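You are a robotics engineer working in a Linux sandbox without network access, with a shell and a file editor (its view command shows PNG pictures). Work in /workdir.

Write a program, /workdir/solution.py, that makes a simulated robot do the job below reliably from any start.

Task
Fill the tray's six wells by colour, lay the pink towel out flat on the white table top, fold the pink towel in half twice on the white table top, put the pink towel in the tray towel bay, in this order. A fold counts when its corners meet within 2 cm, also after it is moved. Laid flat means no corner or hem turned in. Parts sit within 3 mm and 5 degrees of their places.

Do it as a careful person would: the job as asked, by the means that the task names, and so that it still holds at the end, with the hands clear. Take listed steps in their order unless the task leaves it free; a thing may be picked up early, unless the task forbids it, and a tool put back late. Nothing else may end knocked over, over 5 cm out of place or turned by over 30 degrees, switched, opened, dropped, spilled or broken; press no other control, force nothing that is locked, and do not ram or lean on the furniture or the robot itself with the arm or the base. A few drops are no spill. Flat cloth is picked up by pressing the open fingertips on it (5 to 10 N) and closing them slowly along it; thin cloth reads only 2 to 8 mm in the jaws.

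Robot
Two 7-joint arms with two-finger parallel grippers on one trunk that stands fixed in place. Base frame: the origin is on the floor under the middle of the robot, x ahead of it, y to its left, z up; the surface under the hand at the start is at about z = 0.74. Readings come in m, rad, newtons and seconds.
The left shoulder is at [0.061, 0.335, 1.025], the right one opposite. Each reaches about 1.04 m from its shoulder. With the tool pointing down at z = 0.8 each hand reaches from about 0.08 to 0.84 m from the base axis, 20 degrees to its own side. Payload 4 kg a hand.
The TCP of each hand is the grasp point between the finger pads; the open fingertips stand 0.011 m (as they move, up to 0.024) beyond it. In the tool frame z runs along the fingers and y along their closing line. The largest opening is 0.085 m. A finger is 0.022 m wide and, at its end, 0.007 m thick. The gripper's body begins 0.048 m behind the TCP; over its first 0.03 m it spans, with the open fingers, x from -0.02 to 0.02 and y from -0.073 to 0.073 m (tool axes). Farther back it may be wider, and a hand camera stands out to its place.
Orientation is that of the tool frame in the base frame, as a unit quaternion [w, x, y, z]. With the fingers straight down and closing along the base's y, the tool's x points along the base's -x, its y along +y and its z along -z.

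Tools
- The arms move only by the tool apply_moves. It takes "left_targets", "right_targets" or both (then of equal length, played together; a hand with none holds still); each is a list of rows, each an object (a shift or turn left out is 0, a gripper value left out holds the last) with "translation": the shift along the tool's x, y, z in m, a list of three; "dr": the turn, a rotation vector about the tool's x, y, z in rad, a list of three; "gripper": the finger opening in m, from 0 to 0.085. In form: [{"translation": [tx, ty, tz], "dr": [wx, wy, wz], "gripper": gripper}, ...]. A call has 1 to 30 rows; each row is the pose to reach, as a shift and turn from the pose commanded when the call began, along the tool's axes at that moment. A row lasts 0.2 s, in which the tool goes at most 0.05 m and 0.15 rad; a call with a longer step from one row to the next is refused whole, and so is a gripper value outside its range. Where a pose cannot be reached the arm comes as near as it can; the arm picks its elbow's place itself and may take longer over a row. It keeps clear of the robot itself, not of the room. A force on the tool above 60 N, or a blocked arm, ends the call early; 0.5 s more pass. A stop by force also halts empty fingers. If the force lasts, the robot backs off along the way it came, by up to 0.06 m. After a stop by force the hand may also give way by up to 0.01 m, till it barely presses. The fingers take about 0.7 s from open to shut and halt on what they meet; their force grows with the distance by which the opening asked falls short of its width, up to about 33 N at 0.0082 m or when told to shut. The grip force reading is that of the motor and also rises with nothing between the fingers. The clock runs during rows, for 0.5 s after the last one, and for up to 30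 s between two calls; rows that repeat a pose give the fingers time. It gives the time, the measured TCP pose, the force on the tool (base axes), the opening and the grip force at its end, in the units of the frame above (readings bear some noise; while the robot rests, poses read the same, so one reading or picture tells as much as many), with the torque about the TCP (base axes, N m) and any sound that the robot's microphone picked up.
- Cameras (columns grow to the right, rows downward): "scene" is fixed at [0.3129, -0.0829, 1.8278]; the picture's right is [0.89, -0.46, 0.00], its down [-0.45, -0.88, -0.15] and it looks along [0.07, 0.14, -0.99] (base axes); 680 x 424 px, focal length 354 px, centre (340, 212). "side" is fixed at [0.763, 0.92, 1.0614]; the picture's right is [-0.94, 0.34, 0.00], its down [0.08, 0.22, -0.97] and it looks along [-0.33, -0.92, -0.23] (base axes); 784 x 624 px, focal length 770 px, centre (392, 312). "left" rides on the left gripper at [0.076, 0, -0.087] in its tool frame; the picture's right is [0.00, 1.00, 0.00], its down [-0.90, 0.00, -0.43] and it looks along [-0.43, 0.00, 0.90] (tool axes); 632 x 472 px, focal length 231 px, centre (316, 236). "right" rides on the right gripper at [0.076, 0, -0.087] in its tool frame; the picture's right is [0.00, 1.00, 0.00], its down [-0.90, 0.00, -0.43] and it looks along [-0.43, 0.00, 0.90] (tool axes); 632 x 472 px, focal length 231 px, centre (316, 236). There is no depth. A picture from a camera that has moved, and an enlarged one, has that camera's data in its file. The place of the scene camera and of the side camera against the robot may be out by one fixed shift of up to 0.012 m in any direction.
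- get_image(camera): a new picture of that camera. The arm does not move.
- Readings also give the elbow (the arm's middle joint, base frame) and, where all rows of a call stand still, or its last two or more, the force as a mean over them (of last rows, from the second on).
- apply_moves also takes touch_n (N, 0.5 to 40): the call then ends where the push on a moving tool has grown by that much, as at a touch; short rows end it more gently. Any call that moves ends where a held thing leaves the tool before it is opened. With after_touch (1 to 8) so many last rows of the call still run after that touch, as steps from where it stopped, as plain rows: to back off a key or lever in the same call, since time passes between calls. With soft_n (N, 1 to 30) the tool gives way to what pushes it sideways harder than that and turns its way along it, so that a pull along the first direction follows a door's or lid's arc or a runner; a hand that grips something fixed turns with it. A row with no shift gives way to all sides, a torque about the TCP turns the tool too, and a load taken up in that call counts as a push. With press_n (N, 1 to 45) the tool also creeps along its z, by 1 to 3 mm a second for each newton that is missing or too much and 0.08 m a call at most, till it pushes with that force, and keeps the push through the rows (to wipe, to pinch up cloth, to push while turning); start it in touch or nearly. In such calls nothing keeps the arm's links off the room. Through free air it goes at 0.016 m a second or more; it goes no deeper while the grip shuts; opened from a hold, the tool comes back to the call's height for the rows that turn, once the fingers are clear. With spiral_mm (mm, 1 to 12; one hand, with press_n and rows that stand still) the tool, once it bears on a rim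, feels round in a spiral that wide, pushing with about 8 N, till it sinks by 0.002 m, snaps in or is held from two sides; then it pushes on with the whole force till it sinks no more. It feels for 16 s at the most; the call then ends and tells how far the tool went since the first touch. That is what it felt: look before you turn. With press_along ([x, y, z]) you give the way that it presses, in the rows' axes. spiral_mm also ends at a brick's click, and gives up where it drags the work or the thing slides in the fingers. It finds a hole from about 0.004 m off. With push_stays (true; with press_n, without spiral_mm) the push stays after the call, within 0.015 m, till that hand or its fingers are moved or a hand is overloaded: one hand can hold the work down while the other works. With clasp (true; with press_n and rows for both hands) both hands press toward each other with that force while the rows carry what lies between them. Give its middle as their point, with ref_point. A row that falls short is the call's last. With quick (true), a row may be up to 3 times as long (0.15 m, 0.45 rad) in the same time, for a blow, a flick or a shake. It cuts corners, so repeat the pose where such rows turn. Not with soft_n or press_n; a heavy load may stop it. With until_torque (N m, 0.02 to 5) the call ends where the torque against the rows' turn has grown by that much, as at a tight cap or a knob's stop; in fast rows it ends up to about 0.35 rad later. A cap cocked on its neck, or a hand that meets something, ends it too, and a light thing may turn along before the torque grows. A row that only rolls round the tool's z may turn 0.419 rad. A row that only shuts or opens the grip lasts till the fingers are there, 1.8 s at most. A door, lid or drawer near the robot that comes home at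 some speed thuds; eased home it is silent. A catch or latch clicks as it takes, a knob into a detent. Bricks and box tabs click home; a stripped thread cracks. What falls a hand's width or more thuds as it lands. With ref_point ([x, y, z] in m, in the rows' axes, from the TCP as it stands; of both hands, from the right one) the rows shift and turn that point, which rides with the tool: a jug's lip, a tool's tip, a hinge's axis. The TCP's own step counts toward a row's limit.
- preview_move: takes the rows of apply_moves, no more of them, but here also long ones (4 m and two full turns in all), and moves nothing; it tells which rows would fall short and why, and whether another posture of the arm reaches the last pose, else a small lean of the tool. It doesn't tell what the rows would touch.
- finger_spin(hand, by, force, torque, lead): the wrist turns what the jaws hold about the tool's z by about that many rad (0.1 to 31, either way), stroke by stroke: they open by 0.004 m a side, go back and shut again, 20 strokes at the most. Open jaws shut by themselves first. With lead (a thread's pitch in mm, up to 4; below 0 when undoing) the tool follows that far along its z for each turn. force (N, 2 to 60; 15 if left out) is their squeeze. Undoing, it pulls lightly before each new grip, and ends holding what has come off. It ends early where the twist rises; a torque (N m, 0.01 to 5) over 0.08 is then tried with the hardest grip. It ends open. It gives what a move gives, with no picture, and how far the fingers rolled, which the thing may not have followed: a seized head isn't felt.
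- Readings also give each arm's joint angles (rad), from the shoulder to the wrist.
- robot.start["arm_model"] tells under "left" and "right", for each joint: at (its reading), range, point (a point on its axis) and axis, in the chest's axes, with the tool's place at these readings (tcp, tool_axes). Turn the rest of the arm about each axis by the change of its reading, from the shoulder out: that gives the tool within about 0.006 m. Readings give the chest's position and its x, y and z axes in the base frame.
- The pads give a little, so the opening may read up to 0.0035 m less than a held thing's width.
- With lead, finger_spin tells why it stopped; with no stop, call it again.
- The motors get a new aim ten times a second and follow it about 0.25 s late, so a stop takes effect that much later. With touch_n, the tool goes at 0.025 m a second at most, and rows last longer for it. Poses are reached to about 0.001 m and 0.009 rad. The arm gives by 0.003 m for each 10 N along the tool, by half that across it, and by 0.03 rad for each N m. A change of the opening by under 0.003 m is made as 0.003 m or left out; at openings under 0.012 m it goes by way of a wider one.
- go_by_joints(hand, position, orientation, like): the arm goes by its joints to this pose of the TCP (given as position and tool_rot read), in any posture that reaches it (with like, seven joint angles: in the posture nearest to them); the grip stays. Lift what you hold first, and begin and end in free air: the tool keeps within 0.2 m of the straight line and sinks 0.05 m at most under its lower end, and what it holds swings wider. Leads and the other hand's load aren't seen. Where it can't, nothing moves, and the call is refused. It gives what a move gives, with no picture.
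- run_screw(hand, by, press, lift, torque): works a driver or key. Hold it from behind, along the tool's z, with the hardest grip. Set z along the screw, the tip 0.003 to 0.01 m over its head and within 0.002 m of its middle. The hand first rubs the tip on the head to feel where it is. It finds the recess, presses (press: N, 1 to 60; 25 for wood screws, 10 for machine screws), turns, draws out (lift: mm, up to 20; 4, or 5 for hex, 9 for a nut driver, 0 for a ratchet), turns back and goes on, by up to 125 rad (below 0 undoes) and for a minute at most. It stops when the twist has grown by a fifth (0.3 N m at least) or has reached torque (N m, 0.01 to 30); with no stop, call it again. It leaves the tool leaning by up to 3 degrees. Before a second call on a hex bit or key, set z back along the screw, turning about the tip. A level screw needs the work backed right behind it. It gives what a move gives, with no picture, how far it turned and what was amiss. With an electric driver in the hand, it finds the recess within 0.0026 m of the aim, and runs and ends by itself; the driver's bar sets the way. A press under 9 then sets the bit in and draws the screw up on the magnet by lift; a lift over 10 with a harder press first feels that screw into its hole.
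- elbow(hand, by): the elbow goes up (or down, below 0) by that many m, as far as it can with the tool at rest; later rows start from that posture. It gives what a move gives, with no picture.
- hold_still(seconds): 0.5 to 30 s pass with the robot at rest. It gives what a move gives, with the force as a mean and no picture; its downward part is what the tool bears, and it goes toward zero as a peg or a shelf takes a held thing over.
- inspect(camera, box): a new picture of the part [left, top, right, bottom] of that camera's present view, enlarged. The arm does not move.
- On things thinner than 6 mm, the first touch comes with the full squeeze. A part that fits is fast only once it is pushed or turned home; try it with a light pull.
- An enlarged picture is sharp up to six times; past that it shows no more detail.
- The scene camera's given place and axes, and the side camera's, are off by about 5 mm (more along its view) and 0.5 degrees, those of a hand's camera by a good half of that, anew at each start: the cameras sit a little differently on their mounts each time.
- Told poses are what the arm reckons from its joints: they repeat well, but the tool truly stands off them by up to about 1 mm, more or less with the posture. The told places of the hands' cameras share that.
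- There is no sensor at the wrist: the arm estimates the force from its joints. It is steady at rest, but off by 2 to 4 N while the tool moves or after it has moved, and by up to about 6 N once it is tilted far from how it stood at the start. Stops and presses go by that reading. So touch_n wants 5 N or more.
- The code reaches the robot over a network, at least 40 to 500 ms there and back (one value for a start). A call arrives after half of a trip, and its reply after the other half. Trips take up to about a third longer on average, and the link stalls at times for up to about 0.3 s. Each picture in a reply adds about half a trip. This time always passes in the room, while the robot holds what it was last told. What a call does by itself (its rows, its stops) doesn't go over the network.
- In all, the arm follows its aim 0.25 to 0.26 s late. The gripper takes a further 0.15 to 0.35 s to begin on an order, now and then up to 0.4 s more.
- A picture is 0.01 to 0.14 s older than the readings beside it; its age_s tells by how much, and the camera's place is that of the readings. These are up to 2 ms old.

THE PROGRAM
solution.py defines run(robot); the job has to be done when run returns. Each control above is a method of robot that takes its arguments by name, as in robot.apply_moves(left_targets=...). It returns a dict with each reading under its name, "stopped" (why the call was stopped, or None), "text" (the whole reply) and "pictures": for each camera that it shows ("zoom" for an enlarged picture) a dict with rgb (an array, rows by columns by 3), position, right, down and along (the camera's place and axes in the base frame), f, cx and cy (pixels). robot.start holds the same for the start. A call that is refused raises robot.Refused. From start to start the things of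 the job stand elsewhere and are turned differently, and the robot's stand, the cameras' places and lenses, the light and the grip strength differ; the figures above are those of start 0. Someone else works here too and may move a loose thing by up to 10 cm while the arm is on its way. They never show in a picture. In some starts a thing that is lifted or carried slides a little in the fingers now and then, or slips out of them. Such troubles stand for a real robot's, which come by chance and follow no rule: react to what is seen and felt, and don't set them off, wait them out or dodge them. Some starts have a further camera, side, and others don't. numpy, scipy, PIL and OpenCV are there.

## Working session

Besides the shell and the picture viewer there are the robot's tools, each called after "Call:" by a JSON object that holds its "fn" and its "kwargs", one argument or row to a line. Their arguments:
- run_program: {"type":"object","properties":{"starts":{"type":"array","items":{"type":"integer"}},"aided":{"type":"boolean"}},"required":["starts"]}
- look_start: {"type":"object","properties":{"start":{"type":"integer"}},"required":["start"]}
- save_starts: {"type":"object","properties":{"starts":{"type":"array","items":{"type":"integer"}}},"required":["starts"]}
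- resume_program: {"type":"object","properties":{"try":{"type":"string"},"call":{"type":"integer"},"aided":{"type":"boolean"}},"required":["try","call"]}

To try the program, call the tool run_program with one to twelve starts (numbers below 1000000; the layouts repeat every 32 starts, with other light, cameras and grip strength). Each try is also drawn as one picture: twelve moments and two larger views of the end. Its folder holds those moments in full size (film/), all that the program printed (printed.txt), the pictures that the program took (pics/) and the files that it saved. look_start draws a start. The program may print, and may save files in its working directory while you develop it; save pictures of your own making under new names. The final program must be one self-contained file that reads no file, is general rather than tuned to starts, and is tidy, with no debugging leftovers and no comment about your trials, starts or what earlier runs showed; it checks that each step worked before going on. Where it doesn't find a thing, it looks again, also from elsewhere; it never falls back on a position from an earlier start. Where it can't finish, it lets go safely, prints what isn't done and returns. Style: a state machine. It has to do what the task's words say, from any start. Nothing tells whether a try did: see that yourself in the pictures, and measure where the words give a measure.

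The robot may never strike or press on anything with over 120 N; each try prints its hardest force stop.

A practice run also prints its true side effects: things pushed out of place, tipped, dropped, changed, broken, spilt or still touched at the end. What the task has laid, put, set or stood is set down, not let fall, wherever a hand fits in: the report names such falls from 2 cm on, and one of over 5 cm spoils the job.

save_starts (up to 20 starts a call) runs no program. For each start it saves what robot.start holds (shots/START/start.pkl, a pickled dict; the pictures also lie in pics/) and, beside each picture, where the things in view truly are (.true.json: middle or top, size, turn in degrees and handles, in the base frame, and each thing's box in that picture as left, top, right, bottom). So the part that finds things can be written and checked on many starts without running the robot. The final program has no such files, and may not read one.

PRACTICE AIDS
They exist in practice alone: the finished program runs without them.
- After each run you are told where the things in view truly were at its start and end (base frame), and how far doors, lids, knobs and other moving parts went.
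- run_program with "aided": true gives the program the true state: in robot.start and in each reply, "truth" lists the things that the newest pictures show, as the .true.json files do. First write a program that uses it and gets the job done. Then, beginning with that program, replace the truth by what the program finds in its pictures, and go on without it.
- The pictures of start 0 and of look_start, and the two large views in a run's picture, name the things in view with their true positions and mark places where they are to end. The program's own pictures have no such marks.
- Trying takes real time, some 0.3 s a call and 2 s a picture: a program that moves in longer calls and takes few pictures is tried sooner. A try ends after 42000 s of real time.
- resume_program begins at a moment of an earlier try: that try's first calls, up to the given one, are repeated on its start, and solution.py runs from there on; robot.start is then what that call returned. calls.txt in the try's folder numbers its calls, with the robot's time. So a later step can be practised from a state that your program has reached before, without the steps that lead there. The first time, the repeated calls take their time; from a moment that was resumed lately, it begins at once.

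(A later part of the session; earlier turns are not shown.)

```bash
cd /workdir/dev; cat src/70_fold.py src/90_job.py
```

```text
# ------------------------------------------------------------------ folding and stowing the towel

CREASE_X = 0.45         # where the first fold's crease is set down
# In the second fold the inner layer goes round a smaller bend than the outer one and ends up
# further out. The first fold is laid askew, so that each end of the towel takes half of that.
FAN = 0.017
SKEW = 0.0085
PAIR_LIMIT = 0.0145     # for the two corners of an end, as they will lie after the second fold
CORNER_LIMIT = 0.018    # for any two corners of the packet
LAYINGS = 4             # of the upper layer, in one first fold

TOP_INSET, TOP_SIDE_INSET = 0.004, 0.016                            # the pinch on the upper layer
PEEL = ((0.10, 0.115), (0.15, 0.12), (0.18, 0.10))
LAY = ((0.15, 0.122), (0.11, 0.118), (0.075, 0.098), (0.047, 0.064), (0.031, 0.024))
END_INSET, END_OPENING, END_LANDING = 0.039, 0.046, 0.066           # the pinch on two layers
STACK_INSET, STACK_OPENING, STACK_FORCE = 0.055, 0.072, 14.0        # the pinch on four layers
END_FORCE = 7.5
STROKE = ((0.13, 0.10), (0.13, 0.034), (0.10, 0.028), (0.053, 0.027), (0.028, 0.030), (0.012, 0.09))
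STROKE_LANES = ((0.038, 0.11), (0.13, 0.075, 0.02))
STOW = ((0.092, -0.043, 0.192), (0.092, -0.043, 0.13), (0.072, -0.031, 0.096), (0.038, -0.011, 0.066),
        (0.012, 0.0, 0.044), (0.022, 0.0, 0.028), (0.038, 0.0, 0.018))
STOW_DRAW = 0.046
SIDE_INSET = 0.050
END_APEX = (0.100, 0.098)                                           # along the strip and above the table
ONE_LAYER, TWO_LAYERS, FOUR_LAYERS = 0.0049, 0.0075, 0.0165         # bounds of the jaws' readings


def arc(start, end, apex, shares):
    """Places on half an ellipse from one place up and over to another."""
    shares = np.asarray(shares)[:, None]
    return start + (end - start) * (1 - np.cos(shares * math.pi)) / 2 + UP * apex * np.sin(shares * math.pi)


class Folder:
    """The states that fold the towel and put it in the bay. The first fold makes a strip that
    runs along to_left and is open towards to_far."""

    def __init__(self, cloth):
        self.cloth, self.arms, self.eyes = cloth, cloth.arms, cloth.eyes
        self.table_z = cloth.table_z
        self.to_left = self.to_far = None
        self.under = self.over = None   # the corners of the strip's layers, by side
        self.inset = None               # of the pinch on the upper layer, by side
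        self.layings = 0
        self.strokes = []
        self.stack = None               # the packet's corners: the lower two, the top one, and others that show

    def take_bearings(self, corners):
        self.to_left = unit(corners[1] - corners[0] + corners[2] - corners[3])
        self.to_far = -left_of(self.to_left)

    def first_fold(self, place):
        """Both hands lift the towel by its middle line and draw it down onto the table, crease first."""
        cloth, arms = self.cloth, self.arms
        corners = cloth.latest.oblong()[0]
        self.take_bearings(corners)
        ident(corners)
        spots = {"left": corners[1:3].mean(0) - 0.04 * self.to_left, "right": corners[::3].mean(0) + 0.04 * self.to_left}
        yaws = {h: nearest_turn(closing_yaw(self.to_far), arms.middle_yaw(h, spots[h]), math.pi) for h in HANDS}
        cloth.pinch({h: arms.leant_into_reach(h, tips_at(spots[h], self.table_z + LAYER, yaws[h], opening=PINCH_OPENING))
                     for h in HANDS})
        half = norm(spots["left"] - spots["right"]) / 2

        def over(back, up, lean=0.5):
            return {h: tips_at((CREASE_X + back, place[1] + side * half), self.table_z + up,
                               yaws[h] - angle_of(self.to_far), lean * FORWARD) for h, side in SIDES.items()}
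        lift = [{h: tips_at(spots[h], self.table_z + up, yaws[h]) for h in HANDS} for up in (0.10, 0.18)]
        arms.go(cloth.within_reach(together([*lift, *turning(lift[-1], over(0.17, 0.18), 4)])), rest=4)
        cloth.check_hold(HANDS)
        arms.go(cloth.within_reach(together(
            [over(*at) for at in ((0.16, 0.14), (0.09, 0.10), (0.06, 0.085), (0.02, 0.05), (0.0, 0.028))])), speed=0.12)
        arms.go({h: arms.aim[h].but(grip=0.026, by=UP * 0.004) for h in HANDS})
        arms.go(cloth.within_reach(together([self.withdrawn(HANDS, 0.03), over(-0.03, 0.14, 0.3)])))
        cloth.towel_at = np.array([CREASE_X + 0.07, place[1]])
        return "check first fold"

    def withdrawn(self, hands, distance):
        return {h: self.arms.aim[h].but(by=-distance * self.arms.aim[h].rot[:, 2]) for h in hands}

    def check_first(self):
        """Sees that the towel is a strip."""
        cloth = self.cloth
        relief = cloth.relief()
        corners, bulge, dent = relief.oblong()
        sides = norm(np.roll(corners, -1, 0) - corners)
        note('strip?', sides * 1000, bulge * 1000, dent * 1000, [relief.share_above(k * LAYER) for k in (1.5, 3, 4, 5)])
        if np.abs(sides - TOWEL_SIDE / np.array([1, 2, 1, 2])).max() > 0.04 or max(bulge, dent) > 0.025:
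            raise Setback("the first fold has gone wrong")
        self.take_bearings(corners)
        self.under, self.over = None, {"left": corners[1], "right": corners[0]}
        self.inset, self.layings = dict.fromkeys(HANDS, TOP_INSET), 0
        if not self.eyes.mount["right"].any():
            self.set_right_camera(corners[1])
        return "compare corners"

    def set_right_camera(self, corner):
        """Both cameras look at the left corner from the same place; the right one is set to agree with the left."""
        cloth, seen = self.cloth, {}
        for hand, other in (HANDS, HANDS[::-1]):
            cloth.fly({other: cloth.aside(other)})
            cloth.fly({hand: self.at_corner("left", corner, 0.045, 0.082, hand=hand).but(grip=PINCH_OPENING)})
            seen[hand] = self.corners_near("left", corner, 2, hand=hand)[0]
        error = at_height(seen["right"] - seen["left"], 0.0)
        note('right camera', error * 1000)
        if norm(error) < 0.01:
            self.eyes.mount["right"][:3] -= error @ self.eyes.whole["right"].told_axes

    def outward(self, end):
        """The ways that the two hems face at the open corner of an end."""
        return np.array([SIDES[end] * self.to_left, self.to_far])

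    def at_corner(self, end, corner, inset, up, opening=0.005, hand=None, side_inset=TOP_SIDE_INSET):
        """The pose with the fingertips inside an open corner and the camera outside it."""
        hand, outward = hand or end, self.outward(end)
        yaw = nearest_turn(angle_of(-outward[0]), self.arms.middle_yaw(hand, corner))
        return self.arms.leant_into_reach(hand, tips_at(
            corner - [side_inset, inset] @ outward, self.table_z + up, yaw, opening=opening))

    def watching(self, end, corner):
        return self.at_corner(end, corner, 0.045, 0.082)

    def corners_near(self, end, guess, layers, reach=0.03, hand=None):
        """The corners that show near a place, that of the uppermost layer first."""
        hand, z = hand or end, self.table_z + layers * LAYER
        view = self.eyes.close_up(self.eyes.look(hand), hand, at_height(guess + np.outer([-reach - 0.02, reach], [1, 1]), z))
        found = layer_corners(view, guess, self.outward(end), z, reach)
        found = hook(end, view, guess, self.outward(end), layers, reach, found)
        if not found:
            raise Setback("a corner of the towel is not where it should be")
        return found

    def pair_offsets(self):
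        """From the lower layer's corner to the upper one's at each end, as they will lie after the second fold."""
        left, right = (self.outward(h) @ (self.over[h] - self.under[h]) for h in HANDS)
        return left + [FAN, 0.0], right

    def mark_top_hem(self, right, left, layers):
        """Tells the spreader by which hem, from a corner to the left, it can undo the folds."""
        inset = [CORNER_INSET, HEM_INSET]
        self.cloth.top_hem = (Spot(right - inset @ self.outward("right"), -self.to_far, True, layers * LAYER),
                              Spot(left - inset @ self.outward("left"), -self.to_far, layers == 2, layers * LAYER))

    def compare_corners(self):
        self.cloth.fly({h: self.watching(h, self.over[h]).but(grip=PINCH_OPENING) for h in HANDS})
        self.over = {h: self.corners_near(h, self.over[h], 2)[0] for h in HANDS}
        if self.under:
            note('pairs', np.array(self.pair_offsets()) * 1000)
            if norm(self.pair_offsets()).max() < PAIR_LIMIT and norm(self.over["left"] - self.under["left"]) < CORNER_LIMIT:
                return "second fold"
        if self.layings >= LAYINGS:
            self.mark_top_hem(self.over["right"], self.over["left"], 2)
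            raise Setback("the first fold's corners do not meet")
        return "match corners"

    def match_corners(self):
        """Both hands lift the upper layer's corners, see the lower ones, and lay them on these."""
        cloth, arms = self.cloth, self.arms
        self.layings += 1
        self.under = None
        cloth.nip({h: self.at_corner(h, self.over[h], self.inset[h], 2 * LAYER, PINCH_OPENING) for h in HANDS})
        tell('pinched1')
        amiss = {h: (arms.width(h) < EMPTY_JAWS) - (arms.width(h) > ONE_LAYER) for h in HANDS}
        if any(amiss.values()):
            self.inset = {h: self.inset[h] + 0.004 * amiss[h] for h in HANDS}
            cloth.let_go(HANDS, 0.05)
            return "compare corners"
        arms.go({h: [self.at_corner(h, self.over[h], self.inset[h] + 0.005, 0.04), self.watching(h, self.over[h])]
                 for h in HANDS}, speed=0.15, rest=1)
        cloth.check_hold(HANDS)
        under = {h: self.corners_near(h, self.over[h] + 0.005 * self.to_far, 1)[0] for h in HANDS}
        span = norm(self.over["left"] - self.over["right"])
        self.to_left = unit(under["left"] - under["right"])
        self.to_far = -left_of(self.to_left)
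        middle = (under["left"] + under["right"]) / 2 - SKEW * self.to_left
        along = unit(TOWEL_SIDE * self.to_left + 2 * SKEW * self.to_far)
        goals = {h: middle + side * span / 2 * along for h, side in SIDES.items()}
        arms.go({h: [self.at_corner(h, goals[h], *at) for at in PEEL] for h in HANDS}, speed=0.15)
        arms.go({h: [self.at_corner(h, goals[h], *at) for at in LAY] for h in HANDS}, speed=0.1)
        cloth.check_hold(HANDS)
        note('laying', goals)
        tell('held1')
        arms.go({h: arms.aim[h].but(grip=0.05) for h in HANDS})
        arms.go(cloth.within_reach(together([self.withdrawn(HANDS, 0.05)])))
        self.under, self.over = under, goals
        return "compare corners"

    def along_strip(self, xyz, lean=0.0):
        """The pose of the right hand with its fingertips at a place and its jaws closing along the strip."""
        yaw = nearest_turn(closing_yaw(self.to_left), self.arms.middle_yaw("right", self.over["left"]), math.pi)
        return self.arms.leant_into_reach("right", tips_at(xyz, xyz[2], yaw, lean * self.to_left))

    def second_fold(self):
        """The right hand turns the left end over onto the right end."""
        cloth, arms, tips = self.cloth, self.arms, self.along_strip
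        left, right = ((self.under[h] + self.over[h]) / 2 for h in HANDS)
        to_left = self.to_left = unit(left - right)
        to_far = self.to_far = -left_of(to_left)
        low = at_height(left - END_INSET * to_left - SIDE_INSET * to_far, self.table_z + 2 * LAYER)
        top = at_height(low[:2] - END_APEX[0] * to_left, self.table_z + END_APEX[1])
        cloth.fly({"left": cloth.aside("left"), "right": tips(top).but(grip=END_OPENING)})
        patch = cloth.cover_round("right", right, PATCH)[0]
        cloth.nip({"right": arms.leant_into_reach("right", tips_at(low, low[2], tips(low).yaw, opening=END_OPENING))},
                  END_OPENING, END_FORCE)
        tell('pinched2')
        if arms.width("right") < TWO_LAYERS:
            cloth.let_go(["right"], END_OPENING)
            self.under, self.over = None, {h: xy + 0.01 * to_left for h, xy in self.over.items()}
            return "compare corners"
        rise = arc(low, at_height(2 * top - low, low[2]), top[2] - low[2], np.arange(1, 7) / 12)
        arms.go({"right": [tips(xyz) for xyz in rise]}, speed=0.2, rest=1)
        cloth.check_hold(["right"])
        moved = 0.02 * to_left + cloth.displacement("right", patch, right + 0.02 * to_left, 0.03)
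        self.stack = np.array([self.under["right"], self.over["right"]]) + moved
        tell('top2')
        end = at_height(right + moved - SIDE_INSET * to_far + END_LANDING * to_left, self.table_z + 0.035)
        fall = arc(at_height(2 * top - end, end[2]), end, top[2] - end[2], np.arange(7, 13) / 12)
        arms.go({"right": [tips(xyz, 0.96 * min(1.0, k / 5)) for k, xyz in enumerate(fall, 1)]}, speed=0.2)
        cloth.check_hold(["right"])
        tell('held2')
        arms.go({"right": arms.aim["right"].but(by=UP * 0.004, grip=0.030)})
        arms.go({"right": [self.withdrawn(["right"], 0.05)["right"], tips(at_height(end[:2] - 0.05 * to_left, self.table_z + 0.12))]})
        tell('open2')
        cloth.towel_at = right + moved + 0.075 * (to_left - to_far)
        self.strokes = list(STROKE_LANES)
        return "stroke"

    def stroke(self):
        """The closed fingertips push the end, which the pinch has left turned back, over into its place."""
        self.cloth.fly({"left": self.cloth.aside("left")})
        for lane in self.strokes.pop(0):
            path = [self.along_strip(at_height(self.stack.mean(0) + along * self.to_left - lane * self.to_far, self.table_z + up))
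                    for along, up in STROKE]
            self.cloth.fly({"right": path[0].but(grip=0.0)}, height=0.12)
            self.arms.go({"right": path[1:]}, speed=0.09)
            tell('end2')
        return "check second fold"

    def is_packet(self, relief, floor=0.0):
        """Whether the towel is a square of half its side with nothing turned back on top."""
        outline, bulge, dent = relief.oblong()
        sides = norm(np.roll(outline, -1, 0) - outline)
        note('packet?', sides * 1000, bulge * 1000, dent * 1000, np.array([relief.share_above(floor + k * LAYER) for k in (3, 5, 6, 7)]))
        return np.abs(sides - 0.161).max() < 0.02 and max(bulge, dent) < 0.018 and relief.share_above(floor + 7 * LAYER) < 0.025

    def packet_corners(self, guess, floor=0.0):
        """The corners that show at the packet's open end: the top layer's, and those that stand out under it."""
        hand = min(HANDS, key=lambda h: norm(guess - self.arms.shoulder[h][:2]) - 0.3 * (h == "right"))
        other = HANDS[hand == "left"]
        self.cloth.fly({other: self.cloth.aside(other)})
        pose = self.at_corner("right", guess, 0.0, 0.082 + floor, hand=hand, side_inset=0.070)
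        self.cloth.fly({hand: pose.but(grip=PINCH_OPENING)})
        return np.array(self.corners_near("right", guess, 3 + floor / LAYER, 0.035, hand))

    def corners_meet(self):
        gap = norm(self.stack[:, None] - self.stack).max()
        note('packet corners', ((self.stack - self.stack[:2].mean(0)) @ self.outward("right").T * 1000).round().tolist(), 'EST', gap * 1000)
        return hook2(gap) < CORNER_LIMIT

    def check_second(self):
        """Sees that the towel is a square packet and that its four corners meet. The lower two are
        known from before they were covered."""
        if not self.is_packet(self.cloth.relief()):
            if self.strokes:
                return "stroke"
            raise Setback("the second fold has gone wrong")
        self.stack = np.vstack([self.stack[:2], self.packet_corners(self.stack[:2].mean(0))])
        if not self.corners_meet():
            self.mark_top_hem(self.stack[2], self.stack[2] + 0.14 * self.to_left, 4)
            raise Setback("the second fold's corners do not meet")
        return "stow"

    def stow(self, tray):
        """One hand takes all four layers next to the corners and draws the packet down into the bay."""
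        cloth, arms = self.cloth, self.arms
        corner = self.stack[[0, 1, 2, -1]].mean(0)
        start = corner + STACK_INSET * self.to_left - SIDE_INSET * self.to_far
        body = corner + TOWEL_SIDE / 4 * (self.to_left - self.to_far) - start
        turn = nearest_turn(angle_of(tray.rot[:2, 1]) - angle_of(self.to_left), 0)
        rot = turn_about(UP * turn)[:2, :2]
        along, across = rot @ self.to_left, rot @ self.to_far
        end = tray.place([0.0, BAY_SHIFT + 0.012])[:2] - rot @ body
        hand = min(HANDS, key=lambda h: max(norm(xy - arms.shoulder[h][:2]) for xy in (start, end + 0.05 * along)))
        other = HANDS[hand == "left"]
        yaw = nearest_turn(closing_yaw(self.to_left), arms.middle_yaw(hand, (start + end) / 2), math.pi)
        cloth.fly({other: cloth.aside(other)})
        cloth.nip({hand: arms.leant_into_reach(hand, tips_at(start, self.table_z + 4 * LAYER, yaw, opening=STACK_OPENING))},
                  STACK_OPENING, STACK_FORCE)
        tell('pinched3')
        if arms.width(hand) < FOUR_LAYERS:
            cloth.unpinch(hand, STACK_OPENING, -self.to_left * (STACK_OPENING - arms.width(hand)) / 2, 7.0)
            return "check second fold"
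        lift = [tips_at(start + d * unit(body), self.table_z + z, yaw) for d, z in ((0.03, 0.083), (0.073, 0.198))]
        lay = [tips_at(end + a * along + b * across, self.table_z + TRAY_FLOOR + z, yaw + turn) for a, b, z in STOW]
        arms.go(cloth.within_reach({hand: lift[:1]}), speed=0.18, rest=2)
        under_look(hand, 'lift1')
        arms.go(cloth.within_reach({hand: lift[1:] + [lift[-1].towards(lay[0], k / 4) for k in range(1, 5)]}), speed=0.18, rest=2)
        cloth.check_hold([hand])
        under_look(hand, 'carried')
        arms.go(cloth.within_reach({hand: lay[1:]}), speed=0.1)
        tell('held3')
        cloth.unpinch(hand, STACK_OPENING, -STOW_DRAW * along, 8.0)
        tell('stowed')
        self.stack = end + (self.stack - start) @ rot.T
        self.to_left, self.to_far = along, across
        cloth.towel_at = end + rot @ body
        return "check bay"

    def check_bay(self, tray):
        """Sees that the packet lies inside the bay, and that its corners still meet."""
        relief = self.cloth.relief()
        note('in bay', (np.abs(tray.local(relief.outline) - [0.0, BAY_SHIFT]).max(0)) * 1000, (tray.local(relief.middle) - [0.0, BAY_SHIFT]) * 1000)
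        if not self.is_packet(relief, TRAY_FLOOR) or not tray.in_bay(relief.outline, 0.006).all():
            raise Setback("the towel does not lie neatly in the bay")
        seen = self.packet_corners(relief.oblong()[0][0] - 0.005 * (self.to_far - self.to_left), TRAY_FLOOR)
        moved = seen[[0, -1]].mean(0) - self.stack[[2, -1]].mean(0)
        self.stack = np.vstack([self.stack[:2] + moved, seen])
        if not self.corners_meet():
            raise Setback("the towel's corners no longer meet")
        return "done"


# ------------------------------------------------------------------ the state machine

class Job:
    def __init__(self, robot):
        self.arms = Arms(robot)
        self.eyes = Eyes(robot, self.arms)
        self.wells = wells = WellFiller(self.arms, self.eyes)
        self.rescuer = rescuer = Rescuer(wells)
        self.cloth = ClothHands(self.arms, self.eyes)
        self.spreader = spreader = Spreader(self.cloth)
        self.folder = folder = Folder(self.cloth)
        # state: (what it does, the state that follows a setback, how often it may be entered)
        self.states = {
            "prepare": (self.prepare, "prepare", 2),
            "locate tray": (wells.locate_tray, "locate tray", 4),
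            "survey": (wells.survey, "survey", 10),
            "choose": (wells.choose, "search", 40),
            "approach": (wells.approach, "search", 50),
            "grasp": (wells.grasp, "set down", 40),
            "carry": (wells.carry, "set down", 60),
            "insert": (wells.insert, "set down", 50),
            "release": (wells.release, "search", 20),
            "check wells": (wells.check, "search", 12),
            "search": (rescuer.search, "search", 30),
            "pick up": (rescuer.pick_up, "set down", 20),
            "set down": (rescuer.set_down, "set down", 30),
            "find room": (lambda: spreader.find_room(wells.tray), "find room", 3),
            "look at towel": (spreader.look, "look at towel", 60),
            "spread by one": (spreader.by_one, "put down", 40),
            "spread by two": (spreader.by_two, "put down", 40),
            "take out": (spreader.take_out, "put down", 8),
            "put down": (spreader.put_down, "look at towel", 20),
            "first fold": (lambda: folder.first_fold(spreader.place), "put down", 6),
            "check first fold": (folder.check_first, "look at towel", 6),
            "compare corners": (folder.compare_corners, "look at towel", 30),
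            "match corners": (folder.match_corners, "put down", 25),
            "second fold": (folder.second_fold, "put down", 16),
            "stroke": (folder.stroke, "check second fold", 16),
            "check second fold": (folder.check_second, "look at towel", 26),
            "stow": (lambda: folder.stow(wells.tray), "put down", 6),
            "check bay": (lambda: folder.check_bay(wells.tray), "look at towel", 6),

        }

    def prepare(self):
        """Brings both arms into their easy posture, the right one out of the way."""
        for hand in HANDS[::-1]:
            self.arms.unwind(hand)
        return "locate tray"


    def run(self, state="prepare"):
        visits = dict.fromkeys(self.states, 0)
        while state != "done":
            action, after_setback, allowed = self.states[state]
            visits[state] += 1
            if visits[state] > allowed:
                print("given up in", state)
                return
            note('==', state, self.wells.target)
            try:
                state = action()
            except Setback as setback:
                print(f"{state}: {setback}")
                state = after_setback
```

```bash
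cd /workdir/dev; cat src/00_head.py src/10_motion.py src/50_relief.py
```

```text
"""Fill the tray's wells by colour, lay the towel flat, fold it twice and put it in the bay.

The job is a state machine (see Job.STATES). Every place that a hand goes to is
measured in pictures of the present start; only the shapes and colours of the
things and the robot's own build are known beforehand. Units: m, rad, N, s.
"""
import contextlib
import copy
import functools
import itertools
import math
from dataclasses import dataclass

import cv2
import numpy as np
from scipy.optimize import least_squares
from scipy.spatial.transform import Rotation

HANDS = ("left", "right")
SIDES = {"left": 1, "right": -1}
UP = np.array([0.0, 0.0, 1.0])
TABLE_Z = 0.74


class Setback(Exception):
    """A step did not work; the state machine decides how to go on."""


def unit(v):
    v = np.asarray(v, float)
    return v / np.maximum(np.linalg.norm(v, axis=-1, keepdims=True), 1e-12)


def norm(v):
    return np.linalg.norm(v, axis=-1)


def at_height(xy, z):
    xy = np.asarray(xy, float)[..., :2]
    return np.concatenate([xy, np.broadcast_to(z, xy.shape[:-1])[..., None]], -1)


def heading(angle):
    return np.stack([np.cos(angle), np.sin(angle)], -1)


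def angle_of(v):
    return math.atan2(v[1], v[0])


def left_of(v):
    """The level vector a quarter turn anticlockwise from v."""
    return np.stack([-v[..., 1], v[..., 0]], -1)


def nearest_turn(angle, to, period=2 * math.pi):
    """The angle, changed by whole periods to lie nearest to another."""
    return to + (angle - to + period / 2) % period - period / 2


def turn_about(rotvec):
    return Rotation.from_rotvec(rotvec).as_matrix()


def raising(direction):
    """The least turn that makes a direction point up."""
    return turn_about(unit(np.cross(direction, UP)) * math.acos(np.clip(direction[2], -1, 1)))


# ------------------------------------------------------------------ the arms

TOOL_DOWN = np.diag([-1.0, 1.0, -1.0])
FULL_OPEN = 0.085
ROW_TIME = 0.2
MAX_ROWS = 30
WRIST_TO_TCP = 0.309
WRIST_RANGE = (0.262, 0.718)      # distance of the wrist from the shoulder
YAW_RANGE = math.radians(135)     # to either side of the last joint's middle
REST_AT = {"left": (0.45, 0.35), "right": (0.42, -0.48)}
OUT_OF_REACH = "out of reach"


def tip_length(opening):
    """How far the fingertips stand beyond the TCP; they swing on links."""
    return math.sqrt(0.057 ** 2 - (opening / 2 - 0.006) ** 2) - 0.0327


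def hand_boxes(opening):
    """The hand as boxes in the tool frame: an array of (low corner, high corner)."""
    gap, tip = opening / 2, tip_length(opening)
    finger = [((-0.011, gap, tip - 0.010), (0.011, gap + 0.008, tip)),
              ((-0.011, gap, tip - 0.036), (0.011, gap + 0.015, tip - 0.010)),
              ((-0.020, gap, -0.05), (0.020, min(gap + 0.042, 0.074), tip - 0.036))]
    mirrored = [((a[0], -b[1], a[2]), (b[0], -a[1], b[2])) for a, b in finger]
    rest = [((-0.022, -0.074, -0.085), (0.022, 0.074, -0.048)),
            ((-0.047, -0.047, -0.300), (0.047, 0.047, -0.075)),
            ((-0.072, -0.018, -0.115), (-0.030, 0.018, -0.072)),
            ((0.040, -0.020, -0.125), (0.105, 0.020, -0.072))]
    return np.array(finger + mirrored + rest)


class Pose:
    """A place of the TCP. The tool points down, turned by yaw about the vertical
    (not wrapped), then leant so that the fingers point along the level vector lean."""

    def __init__(self, xyz, yaw, lean=(0.0, 0.0), grip=None):
        self.xyz = np.array(xyz, float)
        self.yaw = float(yaw)
        self.lean = np.array(lean, float)
        self.grip = grip

    @classmethod
    def of(cls, xyz, rot, near_yaw):
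        z = rot[:, 2]
        lean = unit(z[:2]) * math.atan2(norm(z[:2]), -z[2])
        level = turn_about([lean[1], -lean[0], 0.0]).T @ rot @ TOOL_DOWN
        return cls(xyz, nearest_turn(angle_of(level[:, 0]), near_yaw), lean)

    def rot(self):
        return turn_about([self.lean[1], -self.lean[0], 0.0]) @ turn_about(UP * self.yaw) @ TOOL_DOWN

    def but(self, xyz=None, z=None, by=0.0, yaw=None, lean=None, grip=None):
        xyz = self.xyz if xyz is None else xyz
        return Pose((xyz if z is None else at_height(xyz, z)) + np.asarray(by),
                    self.yaw if yaw is None else yaw, self.lean if lean is None else lean, grip)

    def towards(self, other, share):
        return Pose(self.xyz + share * (other.xyz - self.xyz), self.yaw + share * (other.yaw - self.yaw),
                    self.lean + share * (other.lean - self.lean), other.grip)

    def turn_to(self, other):
        """A bound on the angle through which the tool turns on its way to another pose."""
        leaning, most = norm(other.lean - self.lean), max(norm(self.lean), norm(other.lean))
        return math.hypot(abs(other.yaw - self.yaw) + leaning * most / 2, leaning)

    def clearance(self, opening, points):
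        """The distance of each point from the hand."""
        local = ((points - self.xyz) @ self.rot)[:, None]
        boxes = hand_boxes(opening)
        return norm(np.maximum(np.maximum(boxes[:, 0] - local, local - boxes[:, 1]), 0)).min(1)


class Arms:
    """Moves the hands along paths of poses and keeps their latest readings."""

    def __init__(self, robot):
        self.robot = robot
        self.reading = robot.start
        chest = np.array(robot.start["chest position"])
        self.shoulder = {h: chest + robot.start["arm_model"][h]["point"][1] for h in HANDS}
        self.opening = {h: FULL_OPEN for h in HANDS}
        self.aim = {}
        for h in HANDS:
            self.forget_aim(h)

    def pose(self, hand):
        """The measured pose."""
        w, x, y, z = self.reading[hand + "_tool_rot"]
        near = self.aim[hand].yaw if hand in self.aim else self.yaw_by_joints(hand)
        return Pose.of(self.reading[hand + "_position"], Rotation.from_quat([x, y, z, w]).as_matrix(), near)

    def yaw_by_joints(self, hand):
        roll = self.reading[hand + "_joint angles"][6] * -SIDES[hand]
        return self.middle_yaw(hand, self.reading[hand + "_position"]) + roll

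    def forget_aim(self, hand):
        self.aim.pop(hand, None)
        self.aim[hand] = self.pose(hand)

    def width(self, hand):
        return self.reading[hand + "_grip_width"]

    def middle_yaw(self, hand, xy):
        """The yaw at which the last joint is in the middle of its range."""
        return angle_of(np.asarray(xy)[:2] - self.shoulder[hand][:2]) - math.pi

    def reaches(self, hand, pose):
        wrist = pose.xyz - WRIST_TO_TCP * pose.rot[:, 2]
        return (WRIST_RANGE[0] <= norm(wrist - self.shoulder[hand]) <= WRIST_RANGE[1]
                and abs(pose.yaw - self.middle_yaw(hand, wrist)) <= YAW_RANGE)

    def leant_into_reach(self, hand, pose):
        """The pose, leant as little as it takes for the arm to get there."""
        outward = unit((pose.xyz - self.shoulder[hand])[:2])
        for lean in sorted(np.arange(-0.5, 1.1, 0.04), key=abs):
            leant = pose.but(lean=pose.lean + lean * outward, grip=pose.grip)
            if self.reaches(hand, leant):
                return leant
        return pose

    def move(self, paths, speed=0.24, rest=0, **options):
        """Goes through the poses given for each hand, all hands in step. Returns why
        it was stopped, or None; a pose that is not reached counts as a stop."""
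        tracks = self._tracks({h: p if isinstance(p, list) else [p] for h, p in paths.items()}, speed, rest)
        count = len(next(iter(tracks.values())))
        start = 0
        while start < count:
            end = start + 1
            while end < min(count, start + MAX_ROWS) and all(
                    self.aim[h].turn_to(t[end]) < 2.9 for h, t in tracks.items()):
                end += 1
            stopped = self._play({h: t[start:end] for h, t in tracks.items()}, options)
            if stopped:
                return stopped
            start = end
        return None

    def _tracks(self, paths, speed, rest):
        tracks = {h: [] for h in paths}
        last = {h: self.aim[h] for h in paths}
        for goals in zip(*paths.values()):
            goals = dict(zip(paths, goals))
            rows = max(max(norm(g.xyz - last[h].xyz) / (speed * ROW_TIME), last[h].turn_to(g) / 0.14)
                       for h, g in goals.items())
            rows = max(1, math.ceil(rows))
            for h, goal in goals.items():
                tracks[h] += [last[h].towards(goal, (i + 1) / rows) for i in range(rows)]
            last = goals
        return {h: t + t[-1:] * rest for h, t in tracks.items()}

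    def _play(self, tracks, options):
        targets = {}
        for h, track in tracks.items():
            aim = self.aim[h]
            rows = targets[h + "_targets"] = []
            for pose in track:
                rows.append({"translation": (aim.rot.T @ (pose.xyz - aim.xyz)).tolist(),
                             "dr": Rotation.from_matrix(aim.rot.T @ pose.rot).as_rotvec().tolist()})
                if pose.grip is not None:
                    rows[-1]["gripper"] = self.opening[h] = float(np.clip(pose.grip, 0, FULL_OPEN))
        try:
            self.reading = self.robot.apply_moves(**targets, **options)
        except self.robot.Refused as refusal:
            raise Setback(f"a move was refused: {refusal}") from None
        stopped = self.reading["stopped"]
        if not stopped and OUT_OF_REACH in self.reading["text"]:
            stopped = OUT_OF_REACH
        for h, track in tracks.items():
            measured = self.pose(h) if stopped else Pose.of(self.pose(h).xyz, self.pose(h).rot, track[-1].yaw)
            settled = not stopped and not options and norm(measured.xyz - track[-1].xyz) < 0.002
            self.aim[h] = track[-1].towards(measured, 0.3 if settled else 1.0)
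        return stopped

    def go(self, paths, **options):
        """A move that has to get to its end."""
        stopped = self.move(paths, **options)
        if stopped:
            raise Setback("a move was stopped: " + stopped)

    def grip(self, hand, opening):
        return self.move({hand: self.aim[hand].but(grip=opening)})

    def easy_joints(self, hand, pose):
        """Roughly the joint angles that reach a pose with the elbow up."""
        middle = self.middle_yaw(hand, pose.xyz)
        return [-SIDES[hand] * (middle + math.pi), 0.5, 0.0, 1.5, 0.0, 1.1, -SIDES[hand] * (pose.yaw - middle)]

    def wound_up(self, hand):
        """Whether the shoulder has drifted far from its easy posture."""
        joints = self.reading[hand + "_joint angles"]
        return abs(joints[0] - self.easy_joints(hand, self.aim[hand])[0]) > 1.3 or joints[1] < 0.1

    def unwind(self, hand):
        """Goes up, then through free air by the joints, and ends high over the table in the easy posture."""
        note('unwind', hand, self.reading[hand + '_joint angles'])
        if self.aim[hand].xyz[2] < TABLE_Z + 0.22:
            self.move({hand: self.leant_into_reach(hand, self.aim[hand].but(z=TABLE_Z + 0.28))})
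        pose = Pose(at_height(REST_AT[hand], TABLE_Z + 0.30), self.middle_yaw(hand, REST_AT[hand]))
        x, y, z, w = Rotation.from_matrix(pose.rot).as_quat().tolist()
        try:
            self.reading = self.robot.go_by_joints(hand=hand, position=pose.xyz.tolist(),
                                                   orientation=[w, x, y, z], like=self.easy_joints(hand, pose))
        except self.robot.Refused as refusal:
            raise Setback(f"the {hand} arm finds no way: {refusal}") from None
        self.forget_aim(hand)

    def cross(self, hands, paths):
        """Moves through free air along the paths that a function lays from where the hands are. An
        arm that has wound itself up, or that falls short, is brought into its easy posture first."""
        for last_try in (False, True):
            for hand in hands:
                if last_try or self.wound_up(hand):
                    self.unwind(hand)
            stopped = self.move(paths())
            if not stopped:
                return
            if last_try or stopped != OUT_OF_REACH:
                raise Setback("a move was stopped: " + stopped)



# ------------------------------------------------------------------ seeing the towel

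TOWEL_SIDE = 0.31
LAYER = 0.006           # the towel's thickness
CELL = 0.001
LEVELS = np.arange(0.0, 0.052, 0.002)
HEM_INSET = 0.008       # from a hem to the middle of the jaws
CORNER_INSET = 0.014    # from the other hem of a corner to the middle of the fingers


@dataclass(frozen=True)
class Spot:
    """A place to pinch; the jaws close along inward, which points into the cloth."""
    xy: np.ndarray
    inward: np.ndarray
    at_corner: bool = False
    height: float = LAYER


@dataclass(frozen=True)
class Corner:
    """A corner and its two hems; the second is a quarter turn anticlockwise from the first."""
    xy: np.ndarray
    hems: np.ndarray

    def spot(self, hem):
        along, inward = self.hems[hem], self.hems[1 - hem]
        return Spot(self.xy + CORNER_INSET * along + HEM_INSET * inward, inward, True)


def blurred(image, sigma):
    return cv2.GaussianBlur(np.asarray(image, np.float32), (0, 0), sigma)


def weave(view):
    """The fine pattern of the cloth in a view, with shading taken out and edges toned down."""
    cloth = cv2.erode(view.mask("pink"), np.ones((3, 3)))
    grey = np.log(view.rgb.sum(-1) + 6)
    detail = (grey - blurred(grey * cloth, 2.5) / (blurred(cloth, 2.5) + 1e-6)) * cloth
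    usual = np.median(np.abs(detail[cloth > 0])) if cloth.any() else 1.0
    return np.tanh(detail / (3 * usual + 1e-6)).astype(np.float32)


def fit_line(points):
    """A point on the line through the points, its direction from first to last, and their distances from it."""
    middle = points.mean(0)
    direction = np.linalg.svd(points - middle, full_matrices=False)[2][0]
    direction = direction * np.sign(direction @ (points[-1] - points[0]))
    return middle, direction, np.abs((points - middle) @ left_of(direction))


def crossing(a, along_a, b, along_b):
    return a + along_a * ((b - a) @ left_of(along_b)) / (along_a @ left_of(along_b))


class Relief:
    """The towel from above: the table that it covers and the height of its upper face. The
    height is the one at which the weave looks the same in views from different places."""

    def __init__(self, views, low, high, table_z):
        self.low, self.views, self.table_z = np.asarray(low), views, table_z
        places = grid(low, high, CELL)
        covered = (plan_map(views, "pink", places, table_z + LAYER / 2) > 0.8).astype(np.uint8)
        covered = largest_patch(cv2.morphologyEx(covered, cv2.MORPH_CLOSE, np.ones((3, 3))))
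        if covered.sum() * CELL ** 2 < 0.005:
            raise Setback("the towel is not in sight")
        border = max(cv2.findContours(covered.astype(np.uint8), cv2.RETR_EXTERNAL, cv2.CHAIN_APPROX_NONE)[0], key=len)
        self.covered = cv2.drawContours(np.zeros(covered.shape, np.uint8), [border], 0, 1, -1) > 0
        self.middle = places[self.covered].mean(0)
        self.area = self.covered.sum() * CELL ** 2
        self.height, self.likeness = self._heights(places)
        self.outline = self._smoothed(self.low + CELL * border[:, 0, ::-1])
        self.inward = left_of(unit(np.roll(self.outline, -4, 0) - np.roll(self.outline, 4, 0)))
        self.is_hem = np.all([self.is_single(self.outline + d * self.inward) for d in (0.006, 0.012, 0.018)], 0)
        self.corners = self._corners()

    def _heights(self, places):
        weaves = [weave(view) for view in self.views]
        likeness = []
        for level in LEVELS:
            points = at_height(places, self.table_z + level)
            seen = [view.sample(pattern, view.project(points)) for view, pattern in zip(self.views, weaves)]
            power = sum(s * s for s in seen)
            agreed = (sum(seen) ** 2 - power) / (len(seen) - 1)
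            likeness.append(blurred(agreed, 4) / (blurred(power, 4) + 0.03))
        likeness = np.array(likeness)
        best = np.clip(likeness.argmax(0), 1, len(LEVELS) - 2)
        under, top, over = (np.take_along_axis(likeness, best[None] + k, 0)[0] for k in (-1, 0, 1))
        between = np.clip(0.5 * (over - under) / np.maximum(2 * top - over - under, 1e-6), -1, 1)
        height = LEVELS[best] + between * (LEVELS[1] - LEVELS[0])
        return cv2.medianBlur(height.astype(np.float32), 5), top

    @staticmethod
    def _smoothed(border):
        """The border anticlockwise, with a point every 2 mm."""
        border = sum(np.roll(border, k, 0) for k in range(-2, 3)) / 5
        if (left_of(border) * np.roll(border, -1, 0)).sum() < 0:
            border = border[::-1]
        following = np.roll(border, -1, 0)
        edge, share = resample(border, round(norm(following - border).sum() / 0.002))
        return border[edge] + share[:, None] * (following - border)[edge]

    def value(self, image, xy):
        cells = np.clip(np.round((np.asarray(xy) - self.low) / CELL).astype(int), 0, np.array(image.shape) - 1)
        return image[cells[..., 0], cells[..., 1]]

    def is_single(self, xy):
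        """Whether one layer lies flat on the table there."""
        return self.value(self.covered, xy) & (self.value(self.height, xy) < 1.7 * LAYER)

    def _corners(self):
        """The right angles of the outline that are one layer thick."""
        outline, corners = self.outline, []
        before, after = unit(outline - np.roll(outline, 10, 0)), unit(np.roll(outline, -10, 0) - outline)
        bend = np.arctan2((left_of(before) * after).sum(1), (before * after).sum(1))
        sharpest = np.all([bend >= np.roll(bend, k) for k in range(-8, 9)], 0)
        for i in np.flatnonzero(sharpest & (bend > 1.0)):
            (a, along_a, off_a), (b, along_b, off_b) = (
                fit_line(outline[(i + way * np.arange(2, 15)) % len(outline)]) for way in (1, -1))
            if abs(along_a @ along_b) < 0.25 and max(off_a.max(), off_b.max()) < 0.002:
                first = unit(along_a - left_of(along_b))
                corner = Corner(crossing(a, along_a, b, along_b), np.array([first, left_of(first)]))
                if self.is_single(corner.xy + grid((0.005, 0.005), (0.026, 0.026), 0.004) @ corner.hems).mean() > 0.75:
                    corners.append(corner)
        return corners

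    def hem_spots(self):
        """Places on hems that lie flat, each with the way along the hem that it can be paired:
        1 anticlockwise, -1 clockwise, 0 either."""
        spots = [(corner.spot(hem), 1 - 2 * hem) for corner in self.corners for hem in (0, 1)]
        flat = np.all([np.roll(self.is_hem, k) for k in range(-6, 7)], 0)
        straight = (np.roll(self.inward, 5, 0) * np.roll(self.inward, -5, 0)).sum(1) > 0.97
        spots += [(Spot(self.outline[i] + HEM_INSET * self.inward[i], self.inward[i]), 0)
                  for i in np.flatnonzero(flat & straight)[::4]]
        return [(spot, way) for spot, way in spots if self.value(self.height, spot.xy + 0.022 * spot.inward) < 2.3 * LAYER]

    def hem_pairs(self):
        """Pairs of places that seem to be on one hem, the most promising first."""
        pairs = []
        for (a, way_a), (b, way_b) in itertools.permutations(self.hem_spots(), 2):
            span = norm(b.xy - a.xy)
            if way_a >= 0 >= way_b and 0.10 < span < 0.33:
                inward = left_of(b.xy - a.xy) / span
                skew = math.acos(np.clip(min(a.inward @ inward, b.inward @ inward), -1, 1))
                if skew < 0.35 + 0.2 * (a.at_corner + b.at_corner):
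                    pairs.append((span + 0.09 * (a.at_corner + b.at_corner) - 0.15 * skew, a, b))
        return [(a, b) for _, a, b in sorted(pairs, key=lambda pair: -pair[0])]

    def oblong(self):
        """The outline's four corners, anticlockwise from the far right one, and how far the
        outline bulges out of them and sinks in between them."""
        degrees = cv2.minAreaRect((self.outline * 1000).astype(np.float32))[2]
        turn = nearest_turn(math.radians(degrees), 0.0, math.pi / 2)
        corners = self.outline[(self.outline @ heading(turn + np.radians([-45, 45, 135, 225])).T).argmax(0)]
        inside = ((self.outline[:, None] - corners) * left_of(unit(np.roll(corners, -1, 0) - corners))).sum(-1).min(1)
        return corners, -inside.min(), inside.max()

    def share_above(self, height):
        inner = cv2.erode(self.covered.astype(np.uint8), np.ones((9, 9))) > 0
        return (self.height[inner] > height).mean()

    def lies_flat(self):
        """Whether the towel is one square layer with no corner or hem turned in."""
        corners, bulge, dent = self.oblong()
        sides = norm(np.roll(corners, -1, 0) - corners)
        at = norm(self.outline - corners[:, None]).argmin(1)
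        before, after = (unit(self.outline[(at + k) % len(self.outline)] - corners) for k in (-10, 10))
        note('flat?', sides * 1000, bulge * 1000, dent * 1000, (before * after).sum(1), self.share_above(2 * LAYER), self.is_hem.mean())
        return (np.abs(sides - TOWEL_SIDE).max() < 0.02 and bulge < 0.011 and dent < 0.012
                and (before * after).sum(1).min() > -0.42 and self.share_above(2 * LAYER) < 0.03)


def layer_corners(view, guess, outward, z, reach):
    """The corners of the cloth's layers near a place, that of the uppermost layer first. Their hems
    face the two ways in outward. Seen from above, a hem ends in the shadow that it casts on what
    lies under it, and only the hems of the uppermost layer run on uncovered."""
    cell, length, farther = 0.0004, 32, 36
    offsets = grid((-reach - (length + farther) * cell,) * 2, (reach,) * 2, cell)
    pixels = view.project(at_height(guess + offsets @ outward, z))
    cloth = blurred(view.sample(view.mask("pink"), pixels), 1)
    light = blurred(view.sample(np.log(view.rgb.sum(-1) + 6), pixels), 1) + cloth
    seen = cv2.erode(view.sees(pixels).astype(np.uint8), np.ones((9, 9)))
    hems, run_on = [], []
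    for axis in (0, 1):
        drop = np.maximum(-np.gradient(light, axis=axis), 0) * (np.roll(cloth, 2, axis) > 0.5) * seen
        crest = drop >= np.maximum(np.roll(drop, 1, axis), np.roll(drop, -1, axis))
        edge = cv2.dilate((np.clip(drop / 0.014 - 0.6, 0, 1) * crest).astype(np.float32), np.ones((3, 3)))
        shares = []
        for end in range(-12, 13, 2):
            line = cv2.line(np.zeros((25, length + 1), np.float32), (length - 1, 12), (0, 12 + end), 1.0)
            line, anchor = (line, (length, 12)) if axis == 0 else (line.T, (12, length))
            shares.append(cv2.filter2D(edge, -1, line / line.sum(), anchor=anchor, borderType=cv2.BORDER_CONSTANT))
        hems.append(np.max(shares, 0))
        run_on.append(np.roll(cv2.dilate(hems[-1], np.ones((21, 1) if axis == 0 else (1, 21))), farther, 1 - axis))
    score = np.minimum(*hems) * (offsets > -reach).all(-1)
    ranking, least, corners = blurred(score, 1.2), max(0.85, score.max()) - 0.13, []
    while score.max() > least:
        best = np.unravel_index((ranking * (score > least)).argmax(), score.shape)
        corners.append((np.minimum(*run_on)[best] < 0.65, offsets[best].sum(), best))
        score = np.where(norm(offsets - offsets[best]) < 0.004, 0, score)
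    return [guess + offsets[best] @ outward for *_, best in sorted(corners)]
```

```bash
cd /workdir/dev; cat dbg.py build.py r1.py r2.py; cat e53.py; ls ../runs | tail -30
```

```text
np.set_printoptions(precision=4, suppress=True, linewidth=200)
ROBOT = None
import builtins
def print(*a, **k):
    with open('log.txt', 'a') as f: builtins.print(*a, **k, file=f)
def note(*a):
    print(f"[{JOB.arms.reading['time']:6.1f}]", *[round(float(x), 4) if isinstance(x, (float, np.floating)) else x for x in a])
class Spy:
    def __init__(self, robot):
        self._r = robot; self.start = robot.start; self.Refused = robot.Refused; self.truth = {}; self.n = 0; self.aided = 'truth' in robot.start
        self._see(robot.start)
    def _see(self, r):
        for t in r.get('truth', []) or []: self.truth[t['name']] = t
    def __getattr__(self, name):
        def call(**k):
            r = getattr(self._r, name)(**k); self.n += 1; self._see(r)
            snd = [l for l in r['text'].split('\n') if 'sound' in l.lower() or 'heard' in l.lower()]
            if snd: print('   SOUND', self.n, snd)
            if r.get('stopped') and 'as much as was asked' not in r['stopped']: print('   STOP', self.n, r['stopped'])
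            if 'out of reach' in r['text']: print('   REACH', self.n, [l for l in r['text'].split('\n') if 'out of reach' in l])
            return r
        return call
def terr(part):
    t = [v for k, v in ROBOT.truth.items() if k.startswith(part.kind.colour)]
    if not t: return ''
    t = t[0]
    return 'err ' + str(((part.at(part.kind.height / 2) - t['centre']) * 1000).round(1)) + (' TILT %s' % t['tilt'] if t['tilt'] else '')
import pickle, time
NK = 0
def plain(o):
    if isinstance(o, View): return dict(rgb=np.clip(o.raw, 0, 255).astype(np.uint8), f=o.f, cx=o.centre[0], cy=o.centre[1], position=o.place, right=o.axes[:, 0], down=o.axes[:, 1], along=o.axes[:, 2], white=o.white, hidden=np.packbits(o.hidden > 0))
    if isinstance(o, Tray): return dict(top=o.top, rot=o.rot, wells=o.wells)
    if isinstance(o, list): return [plain(x) for x in o]
    return o
_vinit = View.__init__
def _vi(self, picture, *a, **k):
    _vinit(self, picture, *a, **k); self.raw = picture['rgb']
View.__init__ = _vi
def stash(tag, **things):
    global NK
    NK += 1
    if ROBOT.aided: ROBOT.get_image(camera='scene')
    things = {k: plain(v) for k, v in things.items()}
    things.update(truth=dict(ROBOT.truth), call=ROBOT.n, ids=dict(IDS), mount=JOB.eyes.mount, tray_=plain(JOB.wells.tray), place=JOB.spreader.place, folder={k: v for k, v in vars(JOB.folder).items() if k not in ('cloth', 'arms', 'eyes')})
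    pickle.dump(things, open(f'k{NK:02d}_{tag}.pkl', 'wb'))
    t = ROBOT.truth.get('pink towel')
    print('   KEEP', NK, tag, 'call', ROBOT.n, t and t['lies_open'])
def keep(relief, low, high):
    stash('relief', views=relief.views, low=low, high=high)
def peek(tag):
    if 'side' in ROBOT.start['pictures']: ROBOT.get_image(camera='side')
def tell(tag):
    if ROBOT.aided:
        ROBOT.get_image(camera='scene')
        r = JOB.arms.reading
        print('   TELL', tag, ROBOT.n, ' '.join(f'{k} {v[0]*1000:.0f} {v[1]*1000:.0f} {v[2]*1000-740:.0f}' for k, v in TC().items()), '|', *[f"{r[h + '_position'][0]*1000:.0f} {r[h + '_position'][1]*1000:.0f} w{r[h + '_grip_width']*1000:.1f}" for h in HANDS])
USE_TRUTH = False
IDS = {}
def ident(corners):
    if ROBOT.aided:
        c = np.array(ROBOT.truth['pink towel']['own_corners'])
        IDS.update(zip(('Tr', 'Tl', 'Bl', 'Br'), norm(c[None, :, :2] - corners[:, None]).argmin(1).tolist()))
def TC():
    return {k: np.array(ROBOT.truth['pink towel']['own_corners'][i]) for k, i in IDS.items()}
def hook2(gap): return gap
def hook(hand, view, guess, outward, layers, reach, found):
    stash('corner', views=[view], hand=hand, guess=guess, outward=outward, layers=layers, reach=reach, found=found)
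    if not ROBOT.aided: return found
    true = TC()['Bl' if layers >= 3 else 'BT'[layers - 1] + hand[0]]
    print('   HOOK', hand, layers, 'true-guess', (outward @ (true[:2] - guess) * 1000).round(1), 'z', true[2], 'found-true', [(outward @ (f - true[:2]) * 1000).round(1) for f in found])
    if not found or norm(found[0] - true[:2]) > 0.007: print('   VISION MISS')
    return found
def revive(path):
    d = pickle.load(open(path, 'rb'))
    JOB.eyes.mount.update(d['mount']); JOB.wells.tray = Tray(**d['tray_']); JOB.spreader.place = d['place']; JOB.spreader.tray = JOB.wells.tray
    IDS.update(d.get('ids', {}))
    JOB.wells.seated = {c: np.eye(3) for c in KINDS}
    for h in HANDS: JOB.arms.opening[h] = JOB.arms.width(h)
    for k, v in d.get('folder', {}).items(): setattr(JOB.folder, k, v)
    if 'low' in d:
        views = []
        for p in d['views']:
            v = View(p, p['white']); v.hidden = np.unpackbits(p['hidden'])[:v.height * v.width].reshape(v.height, v.width) * np.uint8(255); views.append(v)
        JOB.cloth.latest = Relief(views, d['low'], d['high'], 0.74); JOB.cloth.towel_at = JOB.cloth.latest.middle
def under_look(hand, tag):
    view = JOB.eyes.look(hand); p = JOB.arms.pose(hand)
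    stash(tag, views=[view], hand=hand, xyz=p.xyz, rot=p.rot, width=JOB.arms.width(hand)); tell(tag)
import glob,sys
src=''.join(open(f).read() for f in sorted(glob.glob('/workdir/dev/src/*.py')))
open('/workdir/dev/sol.py','w').write(src)
if len(sys.argv)>1:
    open('/workdir/solution.py','w').write(src+''.join('\n\n'+open('/workdir/dev/'+a).read() for a in sys.argv[1:] if a!='final'))
def run(robot):
    global JOB, ROBOT
    ROBOT = Spy(robot)
    JOB = Job(ROBOT)
    JOB.run()
    print('calls', ROBOT.n)
_run = run
def run(robot):
    global LIMIT
    LIMIT = robot.start['time'] + 170
    _run(robot, 'stow', '/workdir/runs/069_start19/k20_corner.pkl')
LIMIT = 1500
def hook2(gap): return 0.0 if gap < 0.026 else gap
def true_gap():
    c = np.array(ROBOT.truth['pink towel']['own_corners'])[:, :2]; return norm(c[:, None] - c).max()
def trials():
    f, tray, cloth, arms = JOB.folder, JOB.wells.tray, JOB.cloth, JOB.arms
    for cycle in range(6):
        ROBOT.get_image(camera='scene')
        c = np.array(ROBOT.truth['pink towel']['own_corners'])[:, :2]
        f.stack = np.array([TC()[k][:2] for k in ('Br', 'Tr', 'Bl', 'Tl')]); corner = c.mean(0)
        if true_gap() > 0.024 or arms.reading['time'] > LIMIT: break
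        W = RNG.choice([0.060, 0.066, 0.072, 0.080]); F = RNG.choice([9.0, 14.0, 20.0]); INSET = W / 2 + RNG.choice([0.014, 0.019, 0.026])
        note('VARIANT', cycle, INSET, W, F)
        tell('before')
        start = corner + INSET * f.to_left - SIDE_INSET * f.to_far
        body = corner + TOWEL_SIDE / 4 * (f.to_left - f.to_far) - start
        end = tray.place([0.0, BAY_SHIFT + 0.012])[:2] - body
        hand = min(HANDS, key=lambda h: max(norm(xy - arms.shoulder[h][:2]) for xy in (start, end + 0.05 * f.to_left)))
        other = HANDS[hand == "left"]
        yaw = nearest_turn(closing_yaw(f.to_left), arms.middle_yaw(hand, (start + end) / 2), math.pi)
        cloth.fly({other: cloth.aside(other)})
        cloth.nip({hand: arms.leant_into_reach(hand, tips_at(start, f.table_z + 4 * LAYER, yaw, opening=W))}, W, F)
        tell('pinched3')
        low = arms.aim[hand]; note('tips', (low.xyz[2] - tip_length(arms.width(hand)) - 0.74) * 1000)
        lift = [arms.leant_into_reach(hand, tips_at(start + d * unit(body), f.table_z + z, yaw)) for d, z in ((0.02, 0.06), (0.03, 0.083), (0.045, 0.12))]
        if arms.width(hand) > 0.012:
            for k, p in enumerate(lift):
                arms.go({hand: p}, speed=0.18, rest=1)
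                under_look(hand, 'lift%d' % k)
            arms.go({hand: lift[1::-1] + [low.but(by=UP * 0.008)]}, speed=0.12)
        cloth.unpinch(hand, W, -f.to_left * (W - arms.width(hand)) / 2, 7.0)
        tell('undone')
    note('== trials over')
    ROBOT.get_image(camera='scene')
    f.stack = np.array([TC()[k][:2] for k in ('Br', 'Tr', 'Bl', 'Tl')])
    if true_gap() > 0.024:
        f.mark_top_hem(f.stack[2], f.stack[2] + 0.14 * f.to_left, 4); return 'look at towel'
    return f.stow(tray)
def run(robot):
    global JOB, ROBOT, RNG
    ROBOT = Spy(robot)
    RNG = np.random.default_rng(int(robot.start['left_position'][0] * 1e5))
    JOB = Job(ROBOT)
    look = JOB.states['look at towel']
    JOB.states['look at towel'] = (lambda: look[0]() if JOB.arms.reading['time'] < LIMIT - 300 else 'done',) + look[1:]
    JOB.states['stow'] = (trials, 'put down', 9)
    bay = JOB.states['check bay']
    def again():
        bay[0](); note('ACCEPTED'); tell('accepted'); return 'look at towel'
    JOB.states['check bay'] = (again,) + bay[1:]
    JOB.run()
    print('calls', ROBOT.n)
073_start20
073_start24
073_start28
073_start31
073_start5
074_start19
075_start32
075_start34
075_start36
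075_start38
075_start41
075_start44
075_start46
075_start48
075_start52
075_start55
075_start56
075_start60
076_start33
076_start35
076_start37
076_start39
076_start40
076_start42
076_start43
076_start45
076_start47
076_start49
076_start50
076_start51
```

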